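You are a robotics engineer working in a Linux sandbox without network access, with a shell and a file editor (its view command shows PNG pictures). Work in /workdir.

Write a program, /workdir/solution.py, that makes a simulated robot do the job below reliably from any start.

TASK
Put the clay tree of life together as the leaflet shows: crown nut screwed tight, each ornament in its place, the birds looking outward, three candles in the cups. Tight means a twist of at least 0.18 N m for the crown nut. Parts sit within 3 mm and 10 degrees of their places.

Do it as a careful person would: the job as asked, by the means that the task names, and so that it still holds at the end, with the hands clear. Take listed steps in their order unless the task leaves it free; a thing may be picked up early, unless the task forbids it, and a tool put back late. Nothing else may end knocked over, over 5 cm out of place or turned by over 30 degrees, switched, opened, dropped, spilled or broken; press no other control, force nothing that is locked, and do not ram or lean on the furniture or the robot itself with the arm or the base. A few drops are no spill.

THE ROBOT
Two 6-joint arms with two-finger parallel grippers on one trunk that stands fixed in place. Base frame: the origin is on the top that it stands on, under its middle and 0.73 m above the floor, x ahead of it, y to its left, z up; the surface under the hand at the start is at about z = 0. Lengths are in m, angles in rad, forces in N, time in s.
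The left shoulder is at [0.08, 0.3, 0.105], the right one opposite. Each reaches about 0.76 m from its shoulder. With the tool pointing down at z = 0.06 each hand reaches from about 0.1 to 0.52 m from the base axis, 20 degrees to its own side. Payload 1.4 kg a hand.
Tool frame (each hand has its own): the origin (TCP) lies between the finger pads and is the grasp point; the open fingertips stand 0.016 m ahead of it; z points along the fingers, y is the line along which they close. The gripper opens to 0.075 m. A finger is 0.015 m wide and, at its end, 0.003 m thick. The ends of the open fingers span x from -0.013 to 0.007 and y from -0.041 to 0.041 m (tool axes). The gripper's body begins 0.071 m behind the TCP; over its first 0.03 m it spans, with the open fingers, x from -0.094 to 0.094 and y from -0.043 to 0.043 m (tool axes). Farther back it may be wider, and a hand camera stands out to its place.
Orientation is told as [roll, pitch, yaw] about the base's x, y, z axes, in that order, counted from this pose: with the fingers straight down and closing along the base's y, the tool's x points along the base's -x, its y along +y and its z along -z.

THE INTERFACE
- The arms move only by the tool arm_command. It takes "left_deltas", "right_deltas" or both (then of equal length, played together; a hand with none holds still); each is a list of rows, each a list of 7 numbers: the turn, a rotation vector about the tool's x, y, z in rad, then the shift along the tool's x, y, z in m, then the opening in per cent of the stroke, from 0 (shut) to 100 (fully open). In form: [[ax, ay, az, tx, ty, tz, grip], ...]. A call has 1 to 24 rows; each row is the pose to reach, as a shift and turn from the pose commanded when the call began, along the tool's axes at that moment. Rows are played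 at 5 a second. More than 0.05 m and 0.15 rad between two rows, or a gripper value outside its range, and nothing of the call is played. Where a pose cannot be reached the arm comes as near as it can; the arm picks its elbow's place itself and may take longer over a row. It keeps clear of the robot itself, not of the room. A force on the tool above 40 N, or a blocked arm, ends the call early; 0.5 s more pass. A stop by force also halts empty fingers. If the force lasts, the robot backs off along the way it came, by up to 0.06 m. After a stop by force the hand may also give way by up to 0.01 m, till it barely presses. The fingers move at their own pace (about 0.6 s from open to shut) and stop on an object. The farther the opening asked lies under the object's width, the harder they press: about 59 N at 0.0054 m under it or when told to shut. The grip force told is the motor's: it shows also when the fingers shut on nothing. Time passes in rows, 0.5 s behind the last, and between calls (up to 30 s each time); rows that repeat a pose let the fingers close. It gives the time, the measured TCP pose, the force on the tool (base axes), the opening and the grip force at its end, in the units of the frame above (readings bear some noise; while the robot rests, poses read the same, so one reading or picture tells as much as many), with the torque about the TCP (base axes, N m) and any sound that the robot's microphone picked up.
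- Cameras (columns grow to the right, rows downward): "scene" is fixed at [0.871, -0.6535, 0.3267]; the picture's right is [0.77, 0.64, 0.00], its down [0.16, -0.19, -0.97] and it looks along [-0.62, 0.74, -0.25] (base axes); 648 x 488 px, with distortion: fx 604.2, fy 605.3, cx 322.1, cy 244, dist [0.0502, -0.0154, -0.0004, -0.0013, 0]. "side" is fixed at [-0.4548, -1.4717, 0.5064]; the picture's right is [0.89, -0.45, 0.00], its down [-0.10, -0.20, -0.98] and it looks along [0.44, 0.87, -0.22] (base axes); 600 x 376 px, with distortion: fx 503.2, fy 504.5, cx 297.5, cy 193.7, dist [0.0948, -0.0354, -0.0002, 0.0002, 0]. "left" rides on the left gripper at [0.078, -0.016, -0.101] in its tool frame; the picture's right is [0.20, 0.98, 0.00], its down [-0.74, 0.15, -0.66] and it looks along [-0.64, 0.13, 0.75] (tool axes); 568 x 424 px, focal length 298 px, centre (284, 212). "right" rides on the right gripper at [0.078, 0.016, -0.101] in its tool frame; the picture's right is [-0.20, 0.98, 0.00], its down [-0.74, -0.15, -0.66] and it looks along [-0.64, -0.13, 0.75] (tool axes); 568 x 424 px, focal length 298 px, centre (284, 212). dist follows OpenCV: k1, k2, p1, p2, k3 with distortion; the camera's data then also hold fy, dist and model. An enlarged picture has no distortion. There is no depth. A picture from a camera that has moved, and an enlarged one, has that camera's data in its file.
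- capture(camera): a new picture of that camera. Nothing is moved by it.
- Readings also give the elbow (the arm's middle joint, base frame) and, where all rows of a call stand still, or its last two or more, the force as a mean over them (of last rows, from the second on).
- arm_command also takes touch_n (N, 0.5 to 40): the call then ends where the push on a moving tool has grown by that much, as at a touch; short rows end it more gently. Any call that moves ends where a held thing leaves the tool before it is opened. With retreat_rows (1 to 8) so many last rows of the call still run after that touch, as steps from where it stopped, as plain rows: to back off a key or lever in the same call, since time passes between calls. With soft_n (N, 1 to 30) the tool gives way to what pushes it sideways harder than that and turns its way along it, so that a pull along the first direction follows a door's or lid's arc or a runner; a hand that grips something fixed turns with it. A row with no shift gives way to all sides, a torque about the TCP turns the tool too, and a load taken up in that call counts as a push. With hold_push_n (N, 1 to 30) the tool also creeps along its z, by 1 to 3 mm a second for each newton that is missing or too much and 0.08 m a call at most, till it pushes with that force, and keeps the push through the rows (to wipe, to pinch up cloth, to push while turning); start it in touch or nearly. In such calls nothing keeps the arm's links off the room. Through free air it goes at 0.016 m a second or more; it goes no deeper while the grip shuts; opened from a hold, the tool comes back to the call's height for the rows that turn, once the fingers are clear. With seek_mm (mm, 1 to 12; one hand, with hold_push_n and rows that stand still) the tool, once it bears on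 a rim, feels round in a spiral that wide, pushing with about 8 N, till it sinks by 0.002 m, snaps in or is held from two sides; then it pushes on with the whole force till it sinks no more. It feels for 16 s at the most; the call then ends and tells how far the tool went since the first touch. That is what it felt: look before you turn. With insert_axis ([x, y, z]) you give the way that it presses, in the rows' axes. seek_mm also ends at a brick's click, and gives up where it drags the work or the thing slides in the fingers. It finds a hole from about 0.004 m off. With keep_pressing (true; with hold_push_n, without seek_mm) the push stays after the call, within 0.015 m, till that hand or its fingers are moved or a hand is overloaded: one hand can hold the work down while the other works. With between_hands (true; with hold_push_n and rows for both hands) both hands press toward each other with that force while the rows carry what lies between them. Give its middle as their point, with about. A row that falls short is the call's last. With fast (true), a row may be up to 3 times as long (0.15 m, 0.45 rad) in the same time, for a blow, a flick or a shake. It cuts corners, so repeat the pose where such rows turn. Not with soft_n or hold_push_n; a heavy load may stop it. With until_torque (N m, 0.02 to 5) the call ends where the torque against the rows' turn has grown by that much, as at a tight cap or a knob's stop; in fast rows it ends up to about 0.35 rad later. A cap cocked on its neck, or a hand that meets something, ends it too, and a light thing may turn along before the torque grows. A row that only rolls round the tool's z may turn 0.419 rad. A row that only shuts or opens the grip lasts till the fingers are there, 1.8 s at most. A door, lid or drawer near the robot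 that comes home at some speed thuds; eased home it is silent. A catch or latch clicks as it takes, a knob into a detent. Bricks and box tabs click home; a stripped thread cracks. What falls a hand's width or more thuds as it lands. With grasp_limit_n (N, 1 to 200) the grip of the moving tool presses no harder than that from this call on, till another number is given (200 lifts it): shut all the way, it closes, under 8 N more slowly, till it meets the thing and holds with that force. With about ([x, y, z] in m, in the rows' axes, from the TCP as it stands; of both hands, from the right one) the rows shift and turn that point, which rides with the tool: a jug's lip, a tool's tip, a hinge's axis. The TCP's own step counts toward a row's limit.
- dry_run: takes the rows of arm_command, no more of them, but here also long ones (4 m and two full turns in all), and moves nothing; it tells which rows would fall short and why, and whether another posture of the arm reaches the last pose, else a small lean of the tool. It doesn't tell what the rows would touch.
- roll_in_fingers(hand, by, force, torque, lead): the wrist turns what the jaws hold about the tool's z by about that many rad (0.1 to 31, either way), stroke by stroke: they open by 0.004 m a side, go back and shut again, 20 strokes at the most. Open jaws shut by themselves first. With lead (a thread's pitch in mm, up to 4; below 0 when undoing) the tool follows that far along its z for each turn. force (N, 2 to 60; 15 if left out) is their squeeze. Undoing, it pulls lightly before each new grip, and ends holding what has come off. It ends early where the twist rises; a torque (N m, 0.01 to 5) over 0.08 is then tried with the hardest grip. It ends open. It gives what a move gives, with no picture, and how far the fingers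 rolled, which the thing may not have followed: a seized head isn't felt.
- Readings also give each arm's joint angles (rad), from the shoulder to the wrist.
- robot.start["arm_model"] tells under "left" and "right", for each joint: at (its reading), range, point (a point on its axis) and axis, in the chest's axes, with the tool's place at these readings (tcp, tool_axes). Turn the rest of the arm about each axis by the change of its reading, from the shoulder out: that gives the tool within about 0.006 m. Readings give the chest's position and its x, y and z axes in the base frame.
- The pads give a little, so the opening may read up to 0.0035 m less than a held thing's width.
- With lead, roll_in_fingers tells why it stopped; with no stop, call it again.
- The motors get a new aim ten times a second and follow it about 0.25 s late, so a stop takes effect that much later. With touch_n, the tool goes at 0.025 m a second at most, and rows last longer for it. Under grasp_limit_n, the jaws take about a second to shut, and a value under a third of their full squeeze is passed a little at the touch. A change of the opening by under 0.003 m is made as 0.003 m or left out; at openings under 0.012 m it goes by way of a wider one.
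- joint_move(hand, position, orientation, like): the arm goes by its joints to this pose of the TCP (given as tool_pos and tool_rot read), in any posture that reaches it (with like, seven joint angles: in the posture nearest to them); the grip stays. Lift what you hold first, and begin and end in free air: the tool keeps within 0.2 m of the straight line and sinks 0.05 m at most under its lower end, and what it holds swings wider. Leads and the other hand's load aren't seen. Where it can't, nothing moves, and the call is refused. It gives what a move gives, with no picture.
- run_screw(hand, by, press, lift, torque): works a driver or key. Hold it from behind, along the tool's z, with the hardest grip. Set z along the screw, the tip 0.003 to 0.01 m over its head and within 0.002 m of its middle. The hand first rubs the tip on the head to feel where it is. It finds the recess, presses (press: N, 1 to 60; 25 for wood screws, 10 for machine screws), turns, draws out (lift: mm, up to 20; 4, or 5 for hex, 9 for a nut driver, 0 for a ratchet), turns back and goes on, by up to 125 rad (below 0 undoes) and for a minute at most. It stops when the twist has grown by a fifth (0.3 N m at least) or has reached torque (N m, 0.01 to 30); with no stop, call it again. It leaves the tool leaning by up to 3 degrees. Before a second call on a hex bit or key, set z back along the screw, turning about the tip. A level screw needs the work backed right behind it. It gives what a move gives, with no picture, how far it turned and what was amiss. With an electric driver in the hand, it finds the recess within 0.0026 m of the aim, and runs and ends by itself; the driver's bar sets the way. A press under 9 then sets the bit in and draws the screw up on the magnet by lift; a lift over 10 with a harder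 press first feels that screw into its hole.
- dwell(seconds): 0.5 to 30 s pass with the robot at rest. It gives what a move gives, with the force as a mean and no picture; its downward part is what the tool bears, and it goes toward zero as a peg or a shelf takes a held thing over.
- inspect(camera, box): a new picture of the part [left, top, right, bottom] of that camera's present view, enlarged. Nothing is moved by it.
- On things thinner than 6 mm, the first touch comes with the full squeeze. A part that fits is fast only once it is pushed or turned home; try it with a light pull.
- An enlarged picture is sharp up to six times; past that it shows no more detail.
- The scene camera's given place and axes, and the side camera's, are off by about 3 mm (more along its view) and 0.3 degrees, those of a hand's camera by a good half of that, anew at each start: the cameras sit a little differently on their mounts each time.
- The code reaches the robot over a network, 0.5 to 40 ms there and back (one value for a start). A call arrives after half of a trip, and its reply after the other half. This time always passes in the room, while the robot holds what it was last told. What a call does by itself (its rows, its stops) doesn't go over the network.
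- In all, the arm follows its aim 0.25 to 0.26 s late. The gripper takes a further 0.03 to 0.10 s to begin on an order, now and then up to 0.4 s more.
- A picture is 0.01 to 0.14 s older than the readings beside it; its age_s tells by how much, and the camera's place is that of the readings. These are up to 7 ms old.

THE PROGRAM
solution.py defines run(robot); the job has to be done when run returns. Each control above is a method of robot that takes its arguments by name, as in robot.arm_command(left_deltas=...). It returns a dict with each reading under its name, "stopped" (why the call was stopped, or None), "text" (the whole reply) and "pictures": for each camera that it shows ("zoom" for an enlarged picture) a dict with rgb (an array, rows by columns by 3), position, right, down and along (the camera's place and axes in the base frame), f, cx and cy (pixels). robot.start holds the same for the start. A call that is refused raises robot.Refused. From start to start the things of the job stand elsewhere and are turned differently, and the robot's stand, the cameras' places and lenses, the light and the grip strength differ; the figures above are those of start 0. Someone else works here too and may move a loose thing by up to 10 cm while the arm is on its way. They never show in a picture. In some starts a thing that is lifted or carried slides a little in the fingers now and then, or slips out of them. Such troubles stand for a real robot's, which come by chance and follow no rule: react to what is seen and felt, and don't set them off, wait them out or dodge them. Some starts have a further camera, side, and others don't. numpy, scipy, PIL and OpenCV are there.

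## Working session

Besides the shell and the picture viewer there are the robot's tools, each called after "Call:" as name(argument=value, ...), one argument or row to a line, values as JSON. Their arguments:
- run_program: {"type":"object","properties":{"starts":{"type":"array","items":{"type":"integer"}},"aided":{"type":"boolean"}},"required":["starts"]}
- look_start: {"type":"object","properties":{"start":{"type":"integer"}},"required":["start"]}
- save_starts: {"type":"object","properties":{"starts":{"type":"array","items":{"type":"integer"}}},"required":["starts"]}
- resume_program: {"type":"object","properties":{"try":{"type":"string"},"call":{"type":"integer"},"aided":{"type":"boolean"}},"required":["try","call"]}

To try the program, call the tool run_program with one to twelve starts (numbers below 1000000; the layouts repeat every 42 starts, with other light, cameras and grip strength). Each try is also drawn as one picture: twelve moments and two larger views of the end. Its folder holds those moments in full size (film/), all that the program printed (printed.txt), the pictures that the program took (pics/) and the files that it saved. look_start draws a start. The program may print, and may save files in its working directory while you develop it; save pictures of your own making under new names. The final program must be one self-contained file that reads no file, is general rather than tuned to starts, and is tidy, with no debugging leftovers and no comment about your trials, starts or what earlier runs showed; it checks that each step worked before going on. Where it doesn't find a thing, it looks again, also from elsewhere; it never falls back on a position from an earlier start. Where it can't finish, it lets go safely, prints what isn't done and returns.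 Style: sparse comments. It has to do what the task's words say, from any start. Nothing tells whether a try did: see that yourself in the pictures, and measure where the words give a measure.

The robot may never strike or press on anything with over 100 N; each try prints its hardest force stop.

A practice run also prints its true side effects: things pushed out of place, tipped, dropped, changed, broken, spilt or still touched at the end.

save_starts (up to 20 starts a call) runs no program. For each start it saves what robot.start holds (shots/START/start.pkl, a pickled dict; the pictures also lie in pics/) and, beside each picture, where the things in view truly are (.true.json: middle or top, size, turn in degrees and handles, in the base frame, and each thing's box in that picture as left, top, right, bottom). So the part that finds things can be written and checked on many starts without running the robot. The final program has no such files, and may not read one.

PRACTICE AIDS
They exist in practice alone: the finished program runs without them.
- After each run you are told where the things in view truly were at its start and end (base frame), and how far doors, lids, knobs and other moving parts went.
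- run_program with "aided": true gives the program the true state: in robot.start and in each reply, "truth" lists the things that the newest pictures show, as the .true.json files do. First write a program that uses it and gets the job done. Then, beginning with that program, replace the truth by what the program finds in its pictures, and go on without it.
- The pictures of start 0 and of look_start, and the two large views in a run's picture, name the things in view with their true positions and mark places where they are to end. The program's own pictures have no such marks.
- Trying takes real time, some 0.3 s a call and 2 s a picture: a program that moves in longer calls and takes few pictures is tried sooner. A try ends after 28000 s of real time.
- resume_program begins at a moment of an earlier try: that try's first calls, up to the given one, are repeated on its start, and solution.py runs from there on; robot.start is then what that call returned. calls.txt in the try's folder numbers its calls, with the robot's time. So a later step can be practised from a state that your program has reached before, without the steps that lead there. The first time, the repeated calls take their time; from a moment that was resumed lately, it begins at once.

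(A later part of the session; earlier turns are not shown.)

```bash
cd /workdir && cat src/d_world.py
```

```text
# ---------------------------------------------------------------- kinds of things

class Field:
    """Distances from a shape, kept on a grid."""

    def __init__(self, shape, cell):
        points = np.vstack([p.points for p in shape])
        self.cell, self.low = cell, points.min(0) - 12 * cell
        solid = np.zeros(np.ceil(np.ptp(points, axis=0) / cell).astype(int) + 25, bool)
        for piece in shape:
            a = ((piece.points.min(0) - self.low) / cell).astype(int)
            b = ((piece.points.max(0) - self.low) / cell).astype(int) + 2
            X = np.moveaxis(np.mgrid[a[0]:b[0], a[1]:b[1], a[2]:b[2]], 0, -1) * cell + self.low
            depth = (X @ piece.planes[:, :3].T + piece.planes[:, 3]).max(-1)
            solid[a[0]:b[0], a[1]:b[1], a[2]:b[2]] |= depth < 0.35 * cell
        self.far = (distance_transform_edt(~solid) * cell).astype(np.float32)
        self.skin = np.argwhere(solid & (distance_transform_edt(solid) < 1.5)) * cell + self.low

    def __call__(self, X):
        at = (X - self.low) / self.cell
        inside = np.clip(at, 0, np.array(self.far.shape) - 1)
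        i = (inside + 0.5).astype(int)
        return self.far[i[..., 0], i[..., 1], i[..., 2]] + 0.8 * self.cell * np.abs(at - inside).max(-1)


def finger_balls():
    balls = []
    for z, x0, x1, thick in ((14.7, -5.5, 6, 2.6), (11.5, -9, 6.3, 3), (8, -12, 6.5, 3.4), (4, -15, 6.8, 3.8), (-1, -19, 7, 4.4),
                             (-7, -23, 7.5, 5.2), (-14, -29, 8, 6.4), (-22, -35, 8.6, 9), (-31, -44, 9.5, 12), (-42, -70, 11, 18),
                             (-55, -94, 14, 26)):
        for x in np.linspace(x0 + thick / 2, x1 - thick / 2, int((x1 - x0 - thick) / (thick + 2)) + 2):
            balls.append((x, thick / 2, z, thick / 2))
    return np.array(balls) * MM


FINGER_BALLS = finger_balls()
TOPPLE = 0.006
HAND = {1: finger(1), -1: finger(-1), 0: palm()}


def hand_balls(hand, opening):
    """Balls (x, y, z, radius) in the tool's frame that fill the fingers, the gripper and its camera."""
    s = SIDE[hand]
    body = [(x, y, -88, 19) for x in (-78, -55, -30, -4) for y in (-27, 0, 27)] + [(-44, 0, z, 34) for z in (-120, -150)]
    camera = [(x, -s * x / 5, -112, 9) for x in (5, 20, 35, 50)] + [(84, -s * 17, -109, 23)]
    one = FINGER_BALLS + [0, opening / 2, 0, 0]
    return np.vstack([np.array(camera + body) * MM, one, one * [1, -1, 1, 1]])


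# A way to hold a part: the tool's pose in the part's frame, the width there, and how awkward it is.
Hold = namedtuple("Hold", "grasp width awkward")


def between_pads(X):
    """Middle and width of the points (tool's frame) that the pads would close on, and how easily they would slide out."""
    beyond = np.max([X[:, 2] - 0.016, X[:, 0] - 0.006, 0.6 * X[:, 2] - 0.8 * X[:, 0] - 0.014], 0)
    inner, outer = X[beyond < -0.002], X[beyond < 0.001]
    if len(inner) < 20 or np.ptp(outer[:, 1]) > np.ptp(inner[:, 1]) + 0.0015:
        return 0.0, 0.0, np.inf
    low, high = outer[:, 1].min(), outer[:, 1].max()
    one, other = outer[outer[:, 1] < low + 0.0012, ::2], outer[outer[:, 1] > high - 0.0012, ::2]
    skew = norm(one.mean(0) - other.mean(0)) / (high - low + MM)
    return (low + high) / 2, high - low, 40 * skew ** 2 + 20 / min(len(one), len(other))


def grips(centre, width, tilts, depths, frames=(np.eye(3),), ease=0.0):
    """Ways to hold a place (mm) on a part. A tilt above 0 lowers the camera; depth is how far the place lies from
    the TCP toward the fingertips."""
    found = []
    for frame, tilt, depth in itertools.product(frames, tilts, depths):
        R = frame @ DOWN @ spin(1, -tilt * DEG)
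        place = (np.array(centre) - R @ [-2 + depth / 6, 0, depth]) * MM
        found.append(Hold(pose(R, place), width * MM, ease + abs(tilt - 15) / 90 + (depth - min(depths)) / 20))
    return found


class Kind:
    """A sort of thing. Copies are its turns about z that look alike; rests and leans are the tilts (degrees) at which
    it may lie, leans only by chance and at any of the rolls about its z; shank is the length (mm) that goes into its host.
    Lays are the poses in which it may be set down, each with how unwelcome it is."""

    def __init__(self, name, shape, colour=None, cell=1.0, copies=1, holds=(), rests=(0,), leans=(), rolls=(0,), shank=0, squeeze=25):
        self.name, self.shape, self.colour = name, shape, colour
        self.shank, self.squeeze = shank * MM, squeeze
        self.points = np.vstack([p.points for p in shape])
        self.centre = (self.points.min(0) + self.points.max(0)) / 2
        self.radius = float(np.linalg.norm(self.points - self.centre, axis=1).max())
        self.field = Field(shape, cell * MM)
        skin = self.field.skin
        self.area = 0.27 * len(skin) * (cell * MM) ** 2
        self.balls = skin[np.unique((skin / (3.5 * cell * MM + 0.002)).round(), axis=0, return_index=True)[1]]
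        self.round = copies > 2
        self.copies = pose(spin(2, np.arange(copies) * 2 * np.pi / copies))
        self.rests = [self.resting(spin(0, tilt * DEG)) for tilt in rests]
        self.snap = 0.22 if leans else 0.4
        self.pinned = shank == 15
        self.lays = [(rest, 0.5 if tilt else 6.0 * self.pinned) for tilt, rest in zip(rests, self.rests) if tilt != 180] * 2
        self.lays += [(shifted(self.resting(spin(0, (tilt + off) * DEG)), TOPPLE * EZ), 2.5)
                      for tilt in rests for off in (-11, 11) if tilt % 180]
        self.attitudes = [self.resting(spin(2, yaw * DEG) @ spin(0, tilt * DEG) @ spin(2, roll * DEG)) for tilt in (*rests, *leans)
                          for roll in (rolls if tilt in leans and tilt % 180 else [0])
                          for yaw in range(0, 360 if tilt % 180 else max(360 // copies, 45), 15)]
        self.holds = [h for h in holds if self.closes(h)]

    def closes(self, hold):
        balls = hand_balls("left", hold.width + 4 * MM)
        return (self.field(apply(hold.grasp, balls[:, :3])) - balls[:, 3]).min() > 0

    def spare_holds(self, T):
        """Further ways to shift it as it lies in this pose: from above, wherever two faces oppose each other."""
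        skin, found = apply(T, self.field.skin), []
        for yaw, tilt in itertools.product(range(0, 360, 15), range(-45, 46, 15)):
            R = spin(2, yaw * DEG) @ DOWN @ spin(1, -tilt * DEG)
            tip = np.r_[apply(T, self.centre)[:2], skin[:, 2].min() + 0.003 + 0.006 * abs(R[2, 0])]
            sure = []
            for shift in np.arange(-0.024, 0.025, 0.003):
                tool = pose(R, tip + shift * unit(R[:, 0] * [1, 1, 0]) - 0.016 * R[:, 2])
                middle, width, slippery = between_pads(apply(inv(tool), skin))
                awkward = 0.6 + slippery + abs(tilt) / 90 + 20 * abs(shift) + 50 * max(width - 0.03, 0)
                if 0.003 < width < 0.055 and slippery < 3:
                    sure.append(Hold(inv(T) @ tool @ pose(None, middle * EY), 0.002 * np.round(width / 0.002), awkward))
            found += sorted(filter(self.closes, sure), key=lambda hold: hold.awkward)[:1]
        return found

    def resting(self, R):
        """The pose in which it stands turned by R on the table, its middle over the origin."""
        middle = R @ self.centre
        return pose(R, [-middle[0], -middle[1], -(self.points @ R[2]).min()])

    def apart(self, A, B):
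        """The angle between two attitudes, as far as they can be told apart."""
        if self.round:
            return angle(A[:3, 2], B[:3, 2])
        return norm(gap(self.like(A, B), B)[:3])

    def like(self, T, model):
        """Of the poses that look the same as T, the one that is turned most like the model."""
        M = T[:3, :3].T @ model[:3, :3]
        a, step = np.arctan2(M[1, 0] - M[0, 1], M[0, 0] + M[1, 1]), 2 * np.pi / len(self.copies)
        return T @ pose(spin(2, a if self.round else step * np.round(a / step)))

    def settled(self, T):
        """A measured pose made level and set on the table, where it nearly is so."""
        up, middle = T[2, :3], apply(T, self.centre)
        for rest in self.rests:
            true = rest[2, :3]
            if self.round:
                true = spin(2, np.arctan2(up[1], up[0]) - np.arctan2(true[1], true[0])) @ true
            if angle(true, up) < self.snap:
                T = nudged(T, np.r_[turn_of(swing(T[:3, :3] @ true, EZ)), 0, 0, 0], middle)
        low = apply(T, self.points)[:, 2].min()
        return shifted(T, -low * EZ) if low < 0.004 else T


def make_kinds():
    steep, any_way = range(-60, 61, 10), [*range(-60, 61, 10), -135, -120, -105, -90, -75, 75, 90, 105, 120, 135]
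    both = [spin(2, 0.0), spin(2, np.pi)]

    def across(slope):
        return [spin(1, -slope * DEG) @ spin(2, a) for a in (np.pi / 2, -np.pi / 2)]

    flat = [s * t for s in (-1, 1) for t in (50, 60, 70, 80, 90, 100)]
    perch = (grips((2, 0, 28.5), 14, range(-120, 121, 15), (3, 9), both)
             + grips((-16, 0, 37), 8.6, flat, (8, 11, 13), across(44), 0.2)
             + grips((2.5, 0, 26), 24.5, flat, (8, 11, 13), across(20), 0.6))
    ornament = dict(copies=24, shank=15)
    kinds = [
        Kind("foot", foot(), BLUE, 2, 2, holds=grips((0, 0, 112), 5.6, range(-90, 91, 10), (2,))
             + grips((0, 0, 112), 9, range(-90, 91, 10), (2,), [spin(2, np.pi / 2)]), squeeze=200),
        Kind("long bough", long_bough(), BLUE, 1.5, 2, leans=(92, 180), squeeze=200,
             holds=grips((48, 0, 31), 7, steep, (4,)) + grips((-48, 0, 31), 7, steep, (4,), ease=0.4)),
        Kind("short bough", short_bough(), BLUE, 1, 2, leans=(60, 90, 117, 180), squeeze=40, holds=grips((0, 0, 14), 33.2, steep, (5, 9))
             + grips((52, 0, 33), 14.7, range(-60, 61, 20), (6,), spin(2, np.radians(range(0, 360, 45))), 2.0)),
        Kind("bead", bead(), ORANGE, copies=24, holds=grips((0, 0, 21), 34, any_way, (2, 8)), rests=(0, 90)),
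        Kind("crown nut", nut(), YELLOW, copies=24, holds=grips((0, 0, 25), 30, any_way, (2, 8)), rests=(0, 90, 180), shank=10),
        Kind("candle", candle(), PURPLE, copies=24, rests=(0, 90), shank=16,
             holds=grips((0, 0, 46), 18, any_way, (3, 8, 11)) + grips((0, 0, 34), 18, steep, (3, 8, 11), ease=0.1)),
        Kind("pomegranate", pomegranate(), RED, holds=grips((0, 0, 26.6), 28, any_way, (3, 8)), rests=(0, 68), leans=(95, 121, 146, 180), **ornament),
        Kind("cactus", cactus(), GREEN, holds=grips((0, 0, 33), 24.5, any_way, (3, 8)), rests=(0, 91), leans=(65, 128, 180), **ornament)]
    for name, colour in (("pink flower", PINK), ("orange flower", ORANGE)):
        kinds.append(Kind(name, flower(colour), colour, holds=grips((0, 0, 26.7), 29.5, any_way, (3, 8)),
                          rests=(0, 59, 93, 180), leans=(125, 160), **ornament))
    for name, colour in (("teal bird", TEAL), ("yellow bird", YELLOW)):
        kinds.append(Kind(name, bird(colour), colour, holds=perch, rests=(90, -90), shank=15,
                          leans=(0, 65, 117, 180), rolls=range(0, 360, 30)))
    kinds += [Kind("leaflet", leaflet(), cell=4), Kind("pin rack", rack(60, 115), cell=2), Kind("candle rack", rack(30, 85), cell=2),
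              Kind("arm mount", arm_mount(), cell=3), Kind("pole", pole(), cell=4)]
    return {kind.name: kind for kind in kinds}


class Thing:
    """A thing on the table or on its host; one that was seen only once keeps that patch."""

    def __init__(self, kind, T=np.eye(4), glimpse=None):
        self.kind, self.pose, self.glimpse = kind, T, glimpse
        self.host = None

    @property
    def points(self):
        return apply(self.pose, self.kind.points)

    @property
    def centre(self):
        return apply(self.pose, self.kind.centre)

    @property
    def balls(self):
        return apply(self.pose, self.kind.balls)

    def carried_by(self, other):
        return self is other or (self.host is not None and self.host.carried_by(other))


def distances(things, X, radii):
    """How far each set of balls (X: sets, balls, 3) stays from the things; no more than 0.04 m is told."""
    flat = X.reshape(-1, 3)
    radii = np.broadcast_to(radii, X.shape[:-1]).ravel()
    least = np.full(len(flat), 0.04)
    low, high = (flat - radii[:, None] - 0.04).T.copy(), (flat + radii[:, None] + 0.04).T.copy()
    for thing in things:
        a, b = thing.points.min(0), thing.points.max(0)
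        i = np.flatnonzero((low[2] < b[2]) & (low[1] < b[1]) & (high[1] > a[1]) & (low[0] < b[0]) & (high[0] > a[0]))
        if len(i):
            least[i] = np.minimum(least[i], thing.kind.field(apply(inv(thing.pose), flat[i])) - radii[i])
    return least.reshape(X.shape[:-1]).min(-1)


LINK_RADII = np.array([40, 40, 48, 44, 36, 34, 34, 34, 42, 40, 38, 36]) * MM


def link_balls(points, axes):
    """Middles of the balls that fill upper arm, forearm and wrist, from the joints' points and axes."""
    def between(a, b, shares):
        return a[..., None, :] + np.array(shares)[:, None] * (b - a)[..., None, :]
    shoulder, elbow, knuckle, wrist = (points[..., j, :] for j in (1, 2, 3, 4))
    crook = elbow + 0.06 * np.cross(unit(knuckle - elbow), axes[..., 2, :])
    return np.concatenate([between(shoulder, elbow, (0.55, 0.77, 1)), between(crook, knuckle, np.linspace(0, 1, 6)),
                           between(knuckle, wrist, (0.5, 1)), (wrist + 0.044 * axes[..., 4, :])[..., None, :]], -2)
```

```bash
cd /workdir && cat src/h_hands.py
```

```text
# ---------------------------------------------------------------- taking, placing and turning

PITCH = 0.001
STEP = 5 * DEG


class Place:
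    """Where a part is to sit, on the table or in its host's frame, and how deep it goes in or on.
    Above and below are its neighbours on the trunk; way is how a part was last brought to it."""

    def __init__(self, name, kind, seat, on=None, depth=0.0):
        self.name, self.kind, self.seat, self.on, self.depth = name, kind, seat, on, depth
        self.rise = max(depth + 0.02, 0.025)
        self.part = self.above = self.below = self.way = None

    @property
    def marks(self):
        """The parts by which it is found in a picture, the best first."""
        return [p.part for p in (self.on, self.below) if p and p.part]

    @property
    def pose(self):
        return self.seat if self.on is None else (self.on.part or self.on).pose @ self.seat

    @property
    def askew(self):
        return 0.0 if self.kind.round else wrap(heading(self.part.pose) - heading(self.pose))

    def ways(self):
        """The poses in which the part may be brought, and what each costs. A bird can be turned once it sits."""
        if self.on is None or len(self.kind.copies) > 1:
            return self.pose @ self.kind.copies, 0.0
        yaws = np.radians(np.arange(-180, 180, 15))
        return self.pose @ pose(spin(2, yaws)), 0.6 * (yaws != 0) + 0.1 * np.abs(yaws)


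class Hands(Table):
    """The single acts of the job. Each checks its outcome and raises Trouble if that is amiss."""

    def __init__(self, robot):
        super().__init__(robot)
        self.failures, self.missed = 0, Counter()

    def costs(self, arm, holds, poses, away, things, wanted=None):
        return stations(arm, holds, poses, away, things + self.neighbour(arm, [self.other(arm).home]), wanted)

    def rise_for(self, thing):
        """How far a thing has to be lifted to come free."""
        rises = np.array([0.025, 0.04, 0.06, 0.085, 0.115])
        return rises[np.argmax(distances(self.standing(thing), thing.balls + rises[:, None, None] * EZ, 0.0) > 0.006)]

    def exits(self, thing):
        """Shifts that set a thing free: straight up, or sideways where the tree hangs over it."""
        def free(away, things, start=0 * EZ):
            clear = distances(things, thing.balls + start + np.linspace(0, 1, 10)[:, None, None] * away, 0.0)
            return clear.min() > min(clear[0], 0.005) - 0.0015

        up, tree = self.rise_for(thing) * EZ, [t for t in self.standing(thing) if t.host]
        if free(up, tree):
            return [up]
        sideways = np.c_[disc(0, 0, 0.055), np.full(12, 0.006)]
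        return [d for d in sideways if free(d, self.standing(thing)) and free(up, tree, d)] or [up]

    def bear(self, arm, goal, height, pace=0.3, tolerance=None, **options):
        """Moves the load straight to this height over a pose; returns by how much it stays above that."""
        T = shifted(arm.load.kind.like(goal, arm.load.pose), height * EZ) @ inv(arm.held)
        self.follow_up(arm, arm.line(T, pace, arm.held[:3, 3], **options))
        if tolerance:
            self.follow_up(arm, arm.settle(T, tolerance, arm.held[:3, 3]))
        return arm.load.pose[2, 3] - goal[2, 3] - height

    def locate(self, views, thing, reaches):
        """Corrects the pose of a thing that is at rest; returns how far it was off."""
        fit, before = self.fit(views, thing, information([0.03, 0.03, 0.1], [0.008, 0.008, 0.0025]), reaches), thing.centre
        if fit.score < 0.3:
            if thing.host is None:
                self.forget(thing)
            raise Trouble(f"the {thing.kind.name} is not where it was")
        self.move(thing, fit.pose)
        return norm(thing.centre - before)

    def let_go(self, arm, opening):
        arm.load = None
        arm.jaws(opening)
        arm.line(arm.tool @ pose(None, -BACK * EZ))

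    @contextmanager
    def hand_at(self, arm, thing, grasp, width):
        """Brings the open fingers round a thing and yields the tool's pose; unless they take it, they then back off."""
        planned, fingers = thing.pose, hand_balls(arm.hand, width + SLACK)

        def goal(back=0.0):
            x = gap(planned @ grasp, thing.kind.like(thing.pose, planned) @ grasp)
            T = nudged(planned @ grasp, np.r_[x[:2].clip(-0.04, 0.04), x[2:]])
            low = (apply(T, fingers[:, :3])[:, 2] - fingers[:, 3]).min()
            return shifted(T, max(0.002 - low, 0) * EZ) @ pose(None, -back * EZ)

        self.park(self.other(arm))
        if not self.visit(arm, arm.solve(goal(BACK))[0], width + SLACK):
            raise NoWay(f"no free way to the {thing.kind.name}")
        views = [self.look(arm, thing.points, 0.015)]
        off = self.locate(views, thing, WIDE)
        q, room = arm.solve(goal())
        if off > 0.012 or room < -0.03 or distances(self.standing(thing), *arm.balls(q[None], width + SLACK))[0] < -0.003:
            raise Trouble(f"the {thing.kind.name} has moved")
        self.follow_up(arm, arm.settle(goal(BACK), 0.003))
        try:
            for back, guard in ((0.02, {}), (0.0, {"touch_n": 20})):
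                self.follow_up(arm, arm.line(goal(back), **guard))
                views[-1].slack = 0.0015
                views = [views[-1], self.look(arm, thing.points, 0.008)]
                self.locate(views, thing, NARROW)
                self.follow_up(arm, arm.settle(goal(back), 0.0015, tries=2, **guard))
            yield goal()
        finally:
            if not arm.load:
                self.let_go(arm, width + SLACK)
                if thing.host is None:
                    self.move(thing, thing.kind.settled(thing.pose))

    def pinch(self, arm, width, squeeze):
        arm.jaws(0, squeeze)
        if not max(width - 0.006, 0.001) < arm.opening < width + 0.006:
            self.missed[width] += 1
            raise Trouble("the fingers did not close as they should")

    def take(self, arm, thing, grasp, width):
        hold, things = [Hold(grasp, width, 0)], self.obstacles(thing)
        away = min(self.exits(thing), key=lambda d: self.costs(arm, hold, thing.pose[None], d, things).min())
        with self.hand_at(arm, thing, grasp, width) as goal:
            self.pinch(arm, width, thing.kind.squeeze)
            arm.load, arm.held = thing, inv(goal) @ thing.pose
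            arm.held[[0, 2], 3] = (inv(arm.tool) @ thing.pose)[[0, 2], 3]
        self.follow_up(arm, True)
        self.bear(arm, thing.pose, away[2], 0.5)
        if away[:2].any():
            self.bear(arm, shifted(thing.pose, away), -away[2])
        self.look_at_load(arm)

    def fit_load(self, arm, views, reaches):
        """Finds how the load sits in the fingers, also if it has slid; returns how far its lower end was off."""
        thing, tool = arm.load, arm.tool
        belief = information([0.05, 0.12, 0.05], [0.003, 0.002, 0.003], tool[:3, :3], thing.centre - tool[:3, 3])
        fit, before = self.fit(views, thing, belief, reaches), thing.pose[:3, 3]
        if len(views) == 1:
            unmoved = self.fit(views, thing, 50 * belief, reaches)
            fit = unmoved if unmoved.score > fit.score - 0.08 else fit
        down = tool[:3, :3] @ unit(tool[2, :3] * [-1, 0, -1])
        for enough, tilts, slides in ((0.75, [0], (-7, 7, 14, 21)), (0.4, (-0.25, 0.25), (-7, 0, 7, 14, 21))):
            if fit.score < enough:
                starts = [nudged(thing.pose, np.r_[a * tool[:3, 1], s * MM * down], tool[:3, 3]) for a in tilts for s in slides]
                slid = max((self.fit(views, thing, belief, WIDE[1:], start) for start in starts), key=lambda f: f.score)
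                fit = slid if slid.score > fit.score + 0.12 else fit
        if fit.score < 0.25:
            raise Trouble(f"the {thing.kind.name} does not show in the fingers")
        self.move(thing, fit.pose)
        arm.held = inv(tool) @ thing.pose
        return norm(thing.pose[:3, 3] - before)

    def look_at_load(self, arm):
        self.fit_load(arm, [self.look(arm, arm.load.points, 0.01)], WIDE[1:])

    def holding_costs(self, arm, poses, rise):
        return self.costs(arm, [Hold(inv(arm.held), arm.opening, 0)], poses, rise * EZ, self.obstacles(arm.load))[0]

    def bring(self, arm, place):
        """Carries the load to over a place; returns its pose there in the place's frame."""
        ways, extra = place.ways()
        cost = self.holding_costs(arm, ways, place.rise) + extra
        if np.isinf(cost.min()):
            raise NoWay(f"the {place.kind.name} is not held so that it can be put down there")
        way = ways[np.argmin(cost)]
        self.travel(arm, arm.solve(shifted(way, place.rise * EZ) @ inv(arm.held))[0])
        return inv(place.pose) @ way

    def set_down(self, arm, place):
        """Puts the load on the table. One that may topple or roll has to be found anew."""
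        thing = arm.load
        goal = place.pose @ self.bring(arm, place)
        try:
            self.look_at_load(arm)
        except Trouble:
            print(f"the {thing.kind.name} is set down by feel")
        else:
            self.bear(arm, goal, 0.007, tolerance=0.002)
        goal = thing.kind.like(goal, thing.pose)
        arm.line(shifted(goal, -0.003 * EZ) @ inv(arm.held), 0.2, free=False, rest=2, touch_n=15)
        self.move(thing, goal)
        self.let_go(arm, arm.opening + SLACK)
        if thing.kind.pinned or goal[2, 2] < 0.99:
            return self.forget(thing)
        self.locate([self.look(arm, thing.points, 0.02)], thing, WIDE)
        self.move(thing, thing.kind.settled(thing.pose))

    # ------------------------------------------------------------ on the tree

    def unwatched(self, arm, point):
        """The cost of working at a point too near to the other arm's base for that arm to watch."""
        return np.clip(50 * (0.33 - norm((point - BASE[self.other(arm).hand])[:2])), 0, 2.5)

    def post(self, arm, point, postures, without):
        """Sends the other arm to where it sees a point from the side; returns the arms that watch."""
        eye, own = self.other(arm), point - (arm.forward(postures[0]) @ arm.lens)[:3, 3]
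        for far, steep in ((0.45, (8, 40)), (0.65, (5, 70))):
            Q, rays = self.viewpoints(eye, point, 0.17, far, [without], steep, postures, 6000)
            if len(Q):
                across = np.abs(np.cross(unit(rays * [1, 1, 0]), unit(own * [1, 1, 0]))[:, 2])
                cost = 3 * np.linalg.norm((eye.forward(Q) @ eye.lens)[:, :3, 3] - point, axis=1) - 2 * rays[:, 2]
                cost += 0.3 * np.linalg.norm((Q - eye.q) * JOINT_EFFORT, axis=1) - 4 * np.minimum(across, 0.9)
                if any(self.visit(eye, q, may_clear=False) for q in Q[np.argsort(cost)[:3]]):
                    return [arm, eye]
        self.park(eye, False)
        return [arm]

    def follow_host(self, views, host):
        """Takes note if the tree has shifted or the host has turned on the trunk."""
        fit = self.fit(views, host, information([0.002, 0.002, 0.06], [0.004, 0.004, 0.001]), WIDE)
        change = gap(host.pose, host.kind.like(fit.pose, host.pose))
        if fit.score > 0.4 and norm(change[3:5]) + host.kind.radius * abs(change[2]) > 0.0025:
            self.move(self.foot, shifted(self.foot.pose, change[3:] * [1, 1, 0]))
            self.move(host, swivelled(host.pose, change[2]))

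    def anchored(self, views, marks):
        """Those views that show one of the marks, each with its camera shifted so that it shows where it is known."""
        found = []
        for view in map(copy.copy, views):
            view.slack = 5e-5
            for mark in marks:
                fit = self.fit([view], mark, information([0.005, 0.005, 0.01], 0.002), NARROW)
                if fit.score > 0.3:
                    view.pose = mark.pose @ inv(mark.kind.like(fit.pose, mark.pose)) @ view.pose
                    found.append(view)
                    break
        return found

    def sight(self, arms, place, thing, whole):
        """Pictures of a part at its place: close up, or with all of its host, which is then followed."""
        host, mouth = place.on.part, apply(place.pose, place.depth * EZ)
        near = thing.points[np.linalg.norm((thing.points - mouth)[:, :2], axis=1) < 0.07]
        points = np.vstack([thing.points, host.points] if whole else [near, mouth + 0.02 * (CORNERS - EZ / 2)])
        views = [self.look(arm, points, 0.01) for arm in arms]
        if whole:
            for view in views:
                view.slack = 0.001
            self.follow_host(views, host)
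        return views

    def watch(self, arms, place, whole=False):
        """Measures the first arm's load against its place's host; returns how far it was off."""
        views = self.anchored(self.sight(arms, place, arms[0].load, whole), place.marks)
        if not views:
            raise Trouble(f"the {place.on.name} is not where it was")
        return self.fit_load(arms[0], views, WIDE[1:] if whole else NARROW)

    def insert(self, arm, place):
        """Sets the load in or on its place under the eyes of both hands."""
        thing = arm.load
        way = place.way = self.bring(arm, place)
        seated, backed = arm.solve(place.pose @ way @ inv(arm.held) @ pose(np.array([np.eye(3)] * 2), [0 * EZ, -BACK * EZ]))[0]
        arms = self.post(arm, apply(place.pose, (place.depth + 0.002) * EZ), [arm.q, (arm.q + seated) / 2, seated, backed], thing)
        self.watch(arms, place, True)
        for attempt in range(4):
            aside = pose(None, np.r_[self.rng.normal(size=2), 0] * 0.0006 * (attempt > 1)) @ way
            for _ in range(4):
                self.bear(arm, place.pose @ aside, place.depth + 0.0035)
                if self.watch(arms, place) < 0.0015:
                    break
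            self.bear(arm, place.pose @ aside, place.depth + 0.002, tolerance=0.0008)
            if self.descend(arms, place, aside):
                break
            self.bear(arm, thing.pose, place.pose[2, 3] + place.depth + 0.005 - thing.pose[2, 3])
        else:
            raise Trouble(f"the {place.name} does not go in")
        self.let_go(arm, arm.opening + SLACK)
        thing.host, place.part = place.on.part, thing
        self.move(thing, place.pose if len(thing.kind.copies) > 1 else place.pose @ way)
        self.verify(arms, place)

    def descend(self, arms, place, way):
        """Goes down by stages, so that a part that meets a rim presses but lightly; tells whether it got home."""
        for sunk in (0.005, 0.017, 0.1):
            height = max(place.depth - sunk, -0.001)
            allowed = 0.003 if height >= 0 else 0.006
            short = self.bear(arms[0], place.pose @ way, height, 0.25 if sunk < 0.1 else 0.4, free=False)
            if sunk == 0.005 or short > allowed:
                self.watch(arms, place)
                if arms[0].load.pose[2, 3] - place.pose[2, 3] - height > allowed:
                    return False
            if height < 0:
                return True

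    def sits(self, views, place):
        """Whether the pictures show the part on its seat; its turn is taken from them."""
        thing, kind = place.part, place.kind
        self.move(thing, pose(spin(2, heading(thing.pose)), place.pose[:3, 3]))
        views = self.anchored(views, place.marks) or views
        fit = self.fit(views, thing, information([0.06, 0.06, 0.15], [0.0015, 0.0015, 0.004]), NARROW)
        good = fit.score > 0.4 and norm(apply(fit.pose, kind.centre) - thing.centre) < 0.003 and fit.pose[2, 2] > np.cos(8 * DEG)
        if good:
            self.move(thing, pose(spin(2, heading(fit.pose)), place.pose[:3, 3]))
        return good, fit

    def verify(self, arms, place):
        if not self.sits(self.sight(arms, place, place.part, True), place)[0]:
            raise Trouble(f"the {place.name} is not seen on its seat")

    def best_stroke(self, thing, starts, turns, sink=0.0):
        """The arm, grasp, width and turn by which a seated part can be turned farthest toward one of the turns.
        The hand may begin at any of the starts, which are counted in steps round the part."""
        kind, best = thing.kind, (-np.inf,)
        yaws, things = pose(spin(2, STEP * np.arange(72))), self.obstacles(thing) + [t for t in self.things if t.host is thing]
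        for arm, wanted in itertools.product(self.arms, turns):
            cost = self.costs(arm, kind.holds, shifted(thing.pose, -sink * EZ) @ yaws, sink * EZ, things) + self.unease(kind.holds)[:, None]
            steps = int(np.sign(wanted)) * np.arange(min(np.ceil(abs(wanted) / STEP), 33) + 1, dtype=int)
            worst = np.maximum.accumulate(cost[:, (np.array(starts)[:, None] + steps) % 72], 2)
            done = np.minimum(np.abs(steps) * STEP, abs(wanted))
            merit = np.where(steps != 0, 2 * (done - abs(wanted)) + (done == abs(wanted)) - worst, -np.inf)
            merit -= 0.5 * self.unwatched(arm, thing.centre)
            g, start, k = np.unravel_index(np.argmax(merit), merit.shape)
            grasp, width, _ = kind.holds[g]
            best = max(best, (merit.max(), arm, yaws[starts[start]] @ grasp, width, np.sign(wanted) * done[k]), key=lambda b: b[0])
        if len(best) == 1:
            raise NoWay(f"the {kind.name} cannot be turned")
        return best[1:]

    def whim(self, count):
        """Chance costs that lead to other choices after a failure."""
        return self.rng.uniform(0, 0.25 * min(self.failures, 6), count)

    def unease(self, holds):
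        return [hold.awkward + self.missed[hold.width] for hold in holds] + self.whim(len(holds))

    def swivel(self, arm, start, axis, a, b, pace=1.0, **options):
        """Turns the hand from one angle off its start to another, about the upright axis through a point."""
        poses = np.array([swivelled(start, x, axis) for x in np.linspace(a, b, int(abs(b - a) / 0.05) + 2)])
        self.follow_up(arm, arm.follow(np.clip(arm.solve(poses)[0], JOINT_LOW, JOINT_HIGH), pace, **options))

    def face(self, place):
        """Turns a seated part about its axis toward the heading that it should have."""
        thing, wanted = place.part, -place.askew
        other_way = [wanted - 2 * np.pi * np.sign(wanted)] * bool(abs(wanted) > 1)
        arm, grasp, width, by = self.best_stroke(thing, [0], [wanted] + other_way)
        with self.hand_at(arm, thing, grasp, width) as start:
            by -= wrap(wanted + place.askew)
            self.pinch(arm, width, 15)
            self.swivel(arm, start, thing.pose[:3, 3], 0, by, 0.7, free=False, rest=2)
            self.move(thing, swivelled(thing.pose, gap(start, arm.tool)[2]))
        self.verify([arm], place)

    def follow_crown(self, arms, place):
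        """Pictures of the nut, anchored on the part under it. The tree creeps as the nut is turned, and is followed."""
        bough, views = place.below.part, self.sight(arms, place.below, place.part, False)
        for view in views[1:]:
            view.slack = 0.001
        fit = self.fit(views, bough, information([0.005, 0.005, 0.1], [0.003, 0.003, 0.001]), WIDE)
        if fit.score < 0.3:
            raise Trouble(f"the {place.below.name} is not where it was")
        change = gap(bough.pose, fit.pose)
        self.move(self.foot, shifted(swivelled(self.foot.pose, change[2]), change[3:] * [1, 1, 0]))
        return self.anchored(views, [bough])

    def thread_left(self, arms, place):
        """Measures how far the nut stands above the part under it."""
        nut, home = place.part, place.below.pose[2, 3] + place.below.kind.shape[0].points[:, 2].max()
        fit = self.fit(self.follow_crown(arms, place), nut, information(0.03, [0.001, 0.001, 0.003]), NARROW)
        if fit.score < 0.3:
            raise Trouble("the nut is not seen on its thread")
        left = np.clip(fit.pose[2, 3] - home, 0, 0.007)
        place.seat = shifted(place.seat, (home + left - place.pose[2, 3]) * EZ)
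        self.move(nut, shifted(nut.pose, (home + left - nut.pose[2, 3]) * EZ))
        return left

    def nut_dots(self, arm, place):
        """The ten red dots round the nut as a wave in the frame of the part under it: its phase is ten times their turn."""
        for view in self.follow_crown([arm], place):
            frame = pose(place.below.part.pose[:3, :3], [*place.below.part.pose[:2, 3], place.pose[2, 3]])
            eye = apply(inv(frame), view.pose[:3, 3])
            a, z = np.meshgrid(np.arctan2(eye[1], eye[0]) + np.arange(-36, 36) * DEG, [0.025, 0.026, 0.027])
            rgb = view.sample(view.project(apply(frame, np.stack([0.015 * np.cos(a), 0.015 * np.sin(a), z], -1))))
            return np.mean((1 - rgb[..., 1] / (rgb[..., 0] + 1)) * np.exp(10j * a))
        return 0j

    def tighten(self, place):
        """Runs the nut down in long strokes with a light grip, and the last of the way in short steps."""
        nut, left = place.part, 0.007
        arm, grasp, width, by = self.best_stroke(nut, range(72), [-33 * STEP], 0.008)
        with self.hand_at(arm, nut, grasp, width) as start:
            drop, axis = -by / (2 * np.pi) * PITCH, nut.pose[:3, 3]
            sweep = arm.solve(np.array([swivelled(start, a, axis) for a in np.linspace(0, by, 9)]))[0]
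            arms = self.post(arm, nut.centre - 0.012 * EZ, sweep, nut)
            for count in range(int(9 * PITCH / drop)):
                seen = self.thread_left(arms, place)
                if count * drop > 2.5 * PITCH and seen > 5.3 * PITCH:
                    nut.host = place.part = None
                    break
                left = min(seen, left - drop / 2)
                start, axis = shifted(start, nut.pose[:3, 3] - axis), nut.pose[:3, 3]
                self.follow_up(arm, arm.settle(start, 0.0012, tries=1))
                if left > drop + 0.65 * PITCH:
                    self.pinch(arm, width, 8)
                    self.swivel(arm, shifted(start, -0.003 * EZ), axis, 0, by, free=False)
                elif self.firm_up(arm, place, start, width, by):
                    return
                arm.jaws(width + SLACK)
                self.swivel(arm, shifted(start, nut.pose[:3, 3] - axis), nut.pose[:3, 3], by, 0)
        raise Trouble("the nut does not get tight")

    def firm_up(self, arm, place, start, width, by):
        """One stroke in short steps. Once the nut lags behind a light grip, the hardest one takes over and bears down, so
        that the foot holds on the table. Tells whether the nut then stands, so that the fingers slip or the tree turns along."""
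        axis, angles = place.part.pose[:3, 3], np.linspace(0, by, int(-by / (12 * DEG)) + 2)
        self.pinch(arm, width, 10)
        dots, twist, stands, hard = self.nut_dots(arm, place), 0.0, 0, False
        try:
            for a, b in zip(angles, angles[1:]):
                self.swivel(arm, shifted(start, -(0.006 if hard else 0.003) * EZ), axis, a, b, 0.6, free=False)
                torque = arm.reply[arm.hand + "_wrist_torque"][2]
                before, dots, twist = dots, self.nut_dots(arm, place), max(twist, torque)
                clear = min(abs(before), abs(dots)) > 0.03
                share = abs(np.angle(dots / before)) / 10 / (a - b) if clear else 0.5 * (torque < 0.3)
                stands += hard and share < 0.4
                if stands >= (2 if twist > 0.28 else 4):
                    return True
                if share < 0.6 and not hard:
                    hard = True
                    self.pinch(arm, width, 200)
            return False
        finally:
            arm.line(arm.tool, free=False)
```

```bash
cd /workdir && grep -n "^[A-Z]\|carry\|!!\|searched" tmp/b_f1/8.log | tail -30; grep -n "^[A-Z]\|carry\|!!\|searched" tmp/b_f1/0.log | sed -n 1,40p; cat tmp/b_f1/8.txt | tail -5
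```

```text
1:BEGIN foot [call 2 t 0 real 3]
77:   searched: missing [] unsure [] [call 104 t 129 real 22]
81:STAND_FOOT foot [call 104 t 129 real 25]
83:FILL foot [call 104 t 129 real 29]
84:  carry foot [208.3   8.3  74.5] tilt 0 left cost 0.56 w 5.6 in part 20 on table 20 -> foot [252.   0.  -0.] [call 104 t 129 real 30]
97:STAND_FOOT foot [call 121 t 147 real 31]
113:FILL front left pomegranate [call 141 t 190 real 33]
114:  carry pomegranate [423.8 229.7  22. ] tilt 0 left cost 1.42 w 28.0 in part 30 on table 30 -> front left pomegranate [211.2  36.   21.6] [call 141 t 190 real 33]
143:FILL front right pomegranate [call 166 t 212 real 35]
144:  carry pomegranate [410.6 435.3  22. ] tilt 0 left cost 2.76 w 28.0 in part 10 on table 10 -> front right pomegranate [211.1 -36.   21.6] [call 166 t 212 real 36]
153:  !! TROUBLE NoWay no free way for the arm ['insert', 'post', '<genexpr>', 'visit', 'travel'] [call 178 t 232 real 40]
154:  !! TROUBLE NoWay no free way for the arm ['insert', 'post', '<genexpr>', 'visit', 'travel'] [call 178 t 232 real 42]
175:FILL back left cactus [call 193 t 244 real 43]
176:  carry cactus [150.9 152.8  27.1] tilt 0 left cost 0.96 w 24.5 in part 0 on table 0 -> back left cactus [293.2  35.9  21.6] [call 193 t 244 real 44]
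205:FILL back right cactus [call 219 t 272 real 46]
206:  carry cactus [151.1 387.5  27.1] tilt 0 left cost 1.2 w 24.5 in part 10 on table 10 -> back right cactus [293.1 -36.1  21.6] [call 219 t 272 real 47]
235:FILL long bough [call 245 t 302 real 49]
1:BEGIN foot [call 2 t 0 real 2]
79:   searched: missing [] unsure [] [call 109 t 140 real 23]
83:STAND_FOOT foot [call 109 t 140 real 26]
85:FILL foot [call 109 t 140 real 29]
86:  carry foot [433.1 -20.2  74.5] tilt 0 left cost 0.73 w 9.000000000000002 in part 30 on table 30 -> foot [372. -84.  -0.] [call 109 t 140 real 30]
99:STAND_FOOT foot [call 126 t 160 real 30]
115:FILL front left pomegranate [call 147 t 211 real 32]
116:  carry pomegranate [417.6 147.   22. ] tilt 0 left cost 1.12 w 28.0 in part 40 on table 40 -> front left pomegranate [341.9 -38.5  21.6] [call 147 t 211 real 33]
145:FILL front right pomegranate [call 173 t 236 real 34]
146:  carry pomegranate [157.6 309.7  22. ] tilt 0 left cost 3.1 w 28.0 in part 20 on table 20 -> front right pomegranate [ 323.5 -108.1   21.6] [call 173 t 236 real 34]
175:FILL back left cactus [call 200 t 269 real 36]
176:  carry cactus [253.7 432.8  27.1] tilt 0 left cost 1.83 w 24.5 in part 10 on table 10 -> back left cactus [421.2 -59.4  21.6] [call 200 t 269 real 36]
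205:FILL back right cactus [call 227 t 300 real 39]
206:  carry cactus [406.5 339.1  27.1] tilt 0 left cost 8.09 w 24.5 in part 50 on table 50 -> free spot [164.4 190.2  15. ] [call 227 t 300 real 43]
221:   searched: missing [] unsure [] [call 249 t 329 real 46]
222:FILL back right cactus [call 249 t 329 real 46]
223:  carry cactus [160.5 163.8  12.7] tilt 91 right cost 8.12 w 26.000000000000004 in part 76 on table 15 -> free spot [197.9 -87.3  15. ] [call 249 t 329 real 54]
238:   searched: missing [] unsure [] [call 271 t 355 real 56]
239:FILL back right cactus [call 271 t 355 real 56]
240:  carry cactus [ 202.6 -113.9   12.8] tilt 91 left cost 8.03 w 26.000000000000004 in part 106 on table 15 -> free spot [ 247.7 -143.2   15. ] [call 271 t 355 real 64]
255:   searched: missing [] unsure [] [call 293 t 379 real 66]
256:FILL back right cactus [call 293 t 379 real 66]
257:  carry cactus [ 241.4 -169.3   12.8] tilt 91 right cost 7.79 w 24.5 in part 60 on table 31 -> free spot [ 243.3 -162.6   15. ] [call 293 t 379 real 74]
272:   searched: missing [] unsure [] [call 316 t 412 real 76]
273:FILL back right cactus [call 316 t 412 real 76]
274:  carry cactus [ 221.6 -148.    12.8] tilt 91 left cost 8.27 w 24.5 in part 50 on table 41 -> free spot [441.6 136.9  15. ] [call 316 t 412 real 85]
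289:   searched: missing [] unsure [] [call 339 t 442 real 87]
290:FILL back right cactus [call 339 t 442 real 87]
291:  carry cactus [420.6 121.4  12.8] tilt 91 right cost 8.13 w 24.5 in part 50 on table 41 -> free spot [200.4 -76.9  15. ] [call 339 t 442 real 93]
306:   searched: missing [] unsure [] [call 361 t 467 real 95]
307:FILL back right cactus [call 361 t 467 real 95]
308:  carry cactus [ 197.2 -103.3   12.8] tilt 91 right cost 9.05 w 24.5 in part 50 on table 41 -> free spot [148.  178.8  15. ] [call 361 t 467 real 104]
323:   searched: missing [] unsure [] [call 382 t 488 real 106]
324:FILL back right cactus [call 382 t 488 real 106]
325:  carry cactus [154.8 152.9  12.8] tilt 91 right cost 8.89 w 30.0 in part 78 on table 15 -> free spot [301.6 -15.6  15. ] [call 382 t 488 real 116]
340:   searched: missing [] unsure [] [call 404 t 510 real 118]
341:FILL back right cactus [call 404 t 510 real 118]
342:  carry cactus [286.4   4.9  12.8] tilt 91 left cost 8.36 w 26.000000000000004 in part 76 on table 15 -> free spot [290.9  80.5  15. ] [call 404 t 510 real 128]
357:   searched: missing [] unsure [] [call 426 t 534 real 130]
358:FILL back right cactus [call 426 t 534 real 130]
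```

```bash
cd /workdir && ls -la tmp/b_f1/ | head -100; tail -5 tmp/b_f1/8.log; cat tools/batch.sh; ls tmp/off8 tmp/off0 | head -70
```

```text
total 2204
drwxr-xr-x  2 agent agent  4096 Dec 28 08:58 .
drwxr-xr-x 53 agent agent  4096 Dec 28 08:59 ..
-rw-r--r--  1 agent agent 59828 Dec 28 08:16 0.log
-rw-r--r--  1 agent agent  3952 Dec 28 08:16 0.txt
-rw-r--r--  1 agent agent 63692 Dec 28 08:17 1.log
-rw-r--r--  1 agent agent  1481 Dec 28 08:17 1.txt
-rw-r--r--  1 agent agent 65769 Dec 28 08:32 10.log
-rw-r--r--  1 agent agent  1700 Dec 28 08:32 10.txt
-rw-r--r--  1 agent agent 60294 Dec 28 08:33 11.log
-rw-r--r--  1 agent agent  1481 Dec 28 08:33 11.txt
-rw-r--r--  1 agent agent 62750 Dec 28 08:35 12.log
-rw-r--r--  1 agent agent  1580 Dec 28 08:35 12.txt
-rw-r--r--  1 agent agent 72343 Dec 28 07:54 13.log
-rw-r--r--  1 agent agent  1921 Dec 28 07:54 13.txt
-rw-r--r--  1 agent agent 64032 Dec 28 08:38 14.log
-rw-r--r--  1 agent agent  1592 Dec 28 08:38 14.txt
-rw-r--r--  1 agent agent 63755 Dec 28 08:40 15.log
-rw-r--r--  1 agent agent  1584 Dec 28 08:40 15.txt
-rw-r--r--  1 agent agent 63643 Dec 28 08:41 16.log
-rw-r--r--  1 agent agent  1569 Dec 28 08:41 16.txt
-rw-r--r--  1 agent agent 64459 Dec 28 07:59 17.log
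-rw-r--r--  1 agent agent  1661 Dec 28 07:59 17.txt
-rw-r--r--  1 agent agent 66927 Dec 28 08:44 18.log
-rw-r--r--  1 agent agent  1765 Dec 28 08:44 18.txt
-rw-r--r--  1 agent agent 59542 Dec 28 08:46 19.log
-rw-r--r--  1 agent agent  1502 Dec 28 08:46 19.txt
-rw-r--r--  1 agent agent 62243 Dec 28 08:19 2.log
-rw-r--r--  1 agent agent  1576 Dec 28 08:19 2.txt
-rw-r--r--  1 agent agent 63065 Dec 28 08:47 20.log
-rw-r--r--  1 agent agent  1565 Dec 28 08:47 20.txt
-rw-r--r--  1 agent agent 65808 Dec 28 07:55 21.log
-rw-r--r--  1 agent agent  1650 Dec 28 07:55 21.txt
-rw-r--r--  1 agent agent 64805 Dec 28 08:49 22.log
-rw-r--r--  1 agent agent  1576 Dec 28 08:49 22.txt
-rw-r--r--  1 agent agent 67373 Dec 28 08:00 23.log
-rw-r--r--  1 agent agent  1737 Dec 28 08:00 23.txt
-rw-r--r--  1 agent agent 65266 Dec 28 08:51 24.log
-rw-r--r--  1 agent agent  1577 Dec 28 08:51 24.txt
-rw-r--r--  1 agent agent 63776 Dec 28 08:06 25.log
-rw-r--r--  1 agent agent  1746 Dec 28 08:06 25.txt
-rw-r--r--  1 agent agent 63271 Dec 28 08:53 26.log
-rw-r--r--  1 agent agent  1747 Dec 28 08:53 26.txt
-rw-r--r--  1 agent agent 68048 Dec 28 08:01 27.log
-rw-r--r--  1 agent agent  1646 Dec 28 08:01 27.txt
-rw-r--r--  1 agent agent 64999 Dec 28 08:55 28.log
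-rw-r--r--  1 agent agent  1584 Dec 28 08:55 28.txt
-rw-r--r--  1 agent agent 61445 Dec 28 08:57 29.log
-rw-r--r--  1 agent agent  1495 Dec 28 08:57 29.txt
-rw-r--r--  1 agent agent 61273 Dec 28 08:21 3.log
-rw-r--r--  1 agent agent  1581 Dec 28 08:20 3.txt
-rw-r--r--  1 agent agent 60407 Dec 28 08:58 30.log
-rw-r--r--  1 agent agent  1661 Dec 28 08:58 30.txt
-rw-r--r--  1 agent agent     0 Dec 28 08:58 31.txt
-rw-r--r--  1 agent agent 64150 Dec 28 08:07 32.log
-rw-r--r--  1 agent agent  1486 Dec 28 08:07 32.txt
-rw-r--r--  1 agent agent 67547 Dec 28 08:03 37.log
-rw-r--r--  1 agent agent  1752 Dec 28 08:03 37.txt
-rw-r--r--  1 agent agent 60473 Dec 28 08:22 4.log
-rw-r--r--  1 agent agent  1497 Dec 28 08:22 4.txt
-rw-r--r--  1 agent agent 64604 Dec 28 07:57 5.log
-rw-r--r--  1 agent agent  1655 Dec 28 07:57 5.txt
-rw-r--r--  1 agent agent 62776 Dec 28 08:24 6.log
-rw-r--r--  1 agent agent  1660 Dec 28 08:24 6.txt
-rw-r--r--  1 agent agent 60559 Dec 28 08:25 7.log
-rw-r--r--  1 agent agent  1483 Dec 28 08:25 7.txt
-rw-r--r--  1 agent agent 15505 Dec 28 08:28 8.log
-rw-r--r--  1 agent agent     0 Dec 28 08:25 8.txt
-rw-r--r--  1 agent agent 63026 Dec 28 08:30 9.log
-rw-r--r--  1 agent agent  1575 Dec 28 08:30 9.txt
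-rw-r--r--  1 agent agent     0 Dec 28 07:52 done
       follow_host foot 2 0.9 deg [ 0. -0. -0.] mm [-0.2  0.2  0.2]  c245
       anchored foot 1 0.88 deg [-0.  -0.1 -0.1] mm [-0.2  0.1  0.4]  c245
       anchored foot 1 0.85 deg [-0.  0. -0.] mm [-0.1  0.2  0. ]  c245
       sits cactus 2 0.86 deg [ 0.2 -0.  -0. ] mm [ 0.1  0.1 -0.2] d114 c245
FILL long bough [call 245 t 302 real 49]
#!/bin/bash
# batch.sh tag "starts" [seed slip shove]
cd /workdir; tag=$1; cp solution.py tmp/sol_$tag.py; sed -i 's/DRAW = True/DRAW = False/' tmp/sol_$tag.py; mkdir -p tmp/b_$tag
for s in $2; do SRC=/workdir/tmp/sol_$tag.py timeout 900 nice python tools/offline.py $s $3 $4 $5 > tmp/b_$tag/$s.txt 2>&1; cp tmp/off$s/log.txt tmp/b_$tag/$s.log; done
touch tmp/b_$tag/done
tmp/off0:
log.txt
state_0002_begin_foot.pkl
state_0109_fill_foot.pkl
state_0109_stand_foot_foot.pkl
state_0126_stand_foot_foot.pkl
state_0147_fill_front_left_pomegranate.pkl
state_0173_fill_front_right_pomegranate.pkl
state_0200_fill_back_left_cactus.pkl
state_0227_fill_back_right_cactus.pkl
state_0249_fill_back_right_cactus.pkl
state_0271_fill_back_right_cactus.pkl
state_0293_fill_back_right_cactus.pkl
state_0316_fill_back_right_cactus.pkl
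state_0339_fill_back_right_cactus.pkl
state_0361_fill_back_right_cactus.pkl
state_0382_fill_back_right_cactus.pkl
state_0404_fill_back_right_cactus.pkl
state_0426_fill_back_right_cactus.pkl
state_0448_fill_back_right_cactus.pkl
state_0470_fill_back_right_cactus.pkl
state_0491_fill_back_right_cactus.pkl
state_0515_fill_back_right_cactus.pkl
state_0536_fill_back_right_cactus.pkl
state_0557_fill_back_right_cactus.pkl
state_0580_fill_back_right_cactus.pkl
state_0602_fill_back_right_cactus.pkl
state_0624_fill_back_right_cactus.pkl
state_0646_fill_back_right_cactus.pkl
state_0668_fill_back_right_cactus.pkl
state_0690_fill_back_right_cactus.pkl
state_0711_fill_back_right_cactus.pkl
state_0734_fill_back_right_cactus.pkl
state_0755_fill_back_right_cactus.pkl
state_0777_fill_back_right_cactus.pkl
state_0800_fill_back_right_cactus.pkl
state_0822_fill_back_right_cactus.pkl
state_0845_fill_back_right_cactus.pkl
state_0867_fill_back_right_cactus.pkl
state_0888_fill_back_right_cactus.pkl
state_0909_fill_back_right_cactus.pkl
state_0932_fill_back_right_cactus.pkl
state_0953_fill_back_right_cactus.pkl
state_0977_fill_back_right_cactus.pkl
state_1000_fill_back_right_cactus.pkl
state_1022_fill_back_right_cactus.pkl
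state_1045_fill_back_right_cactus.pkl
state_1066_fill_back_right_cactus.pkl
state_1088_fill_back_right_cactus.pkl
state_1111_end.pkl

tmp/off8:
log.txt
state_0002_begin_foot.pkl
state_0104_fill_foot.pkl
state_0104_stand_foot_foot.pkl
state_0121_stand_foot_foot.pkl
state_0141_fill_front_left_pomegranate.pkl
state_0166_fill_front_right_pomegranate.pkl
state_0193_fill_back_left_cactus.pkl
state_0219_fill_back_right_cactus.pkl
state_0245_fill_long_bough.pkl
```

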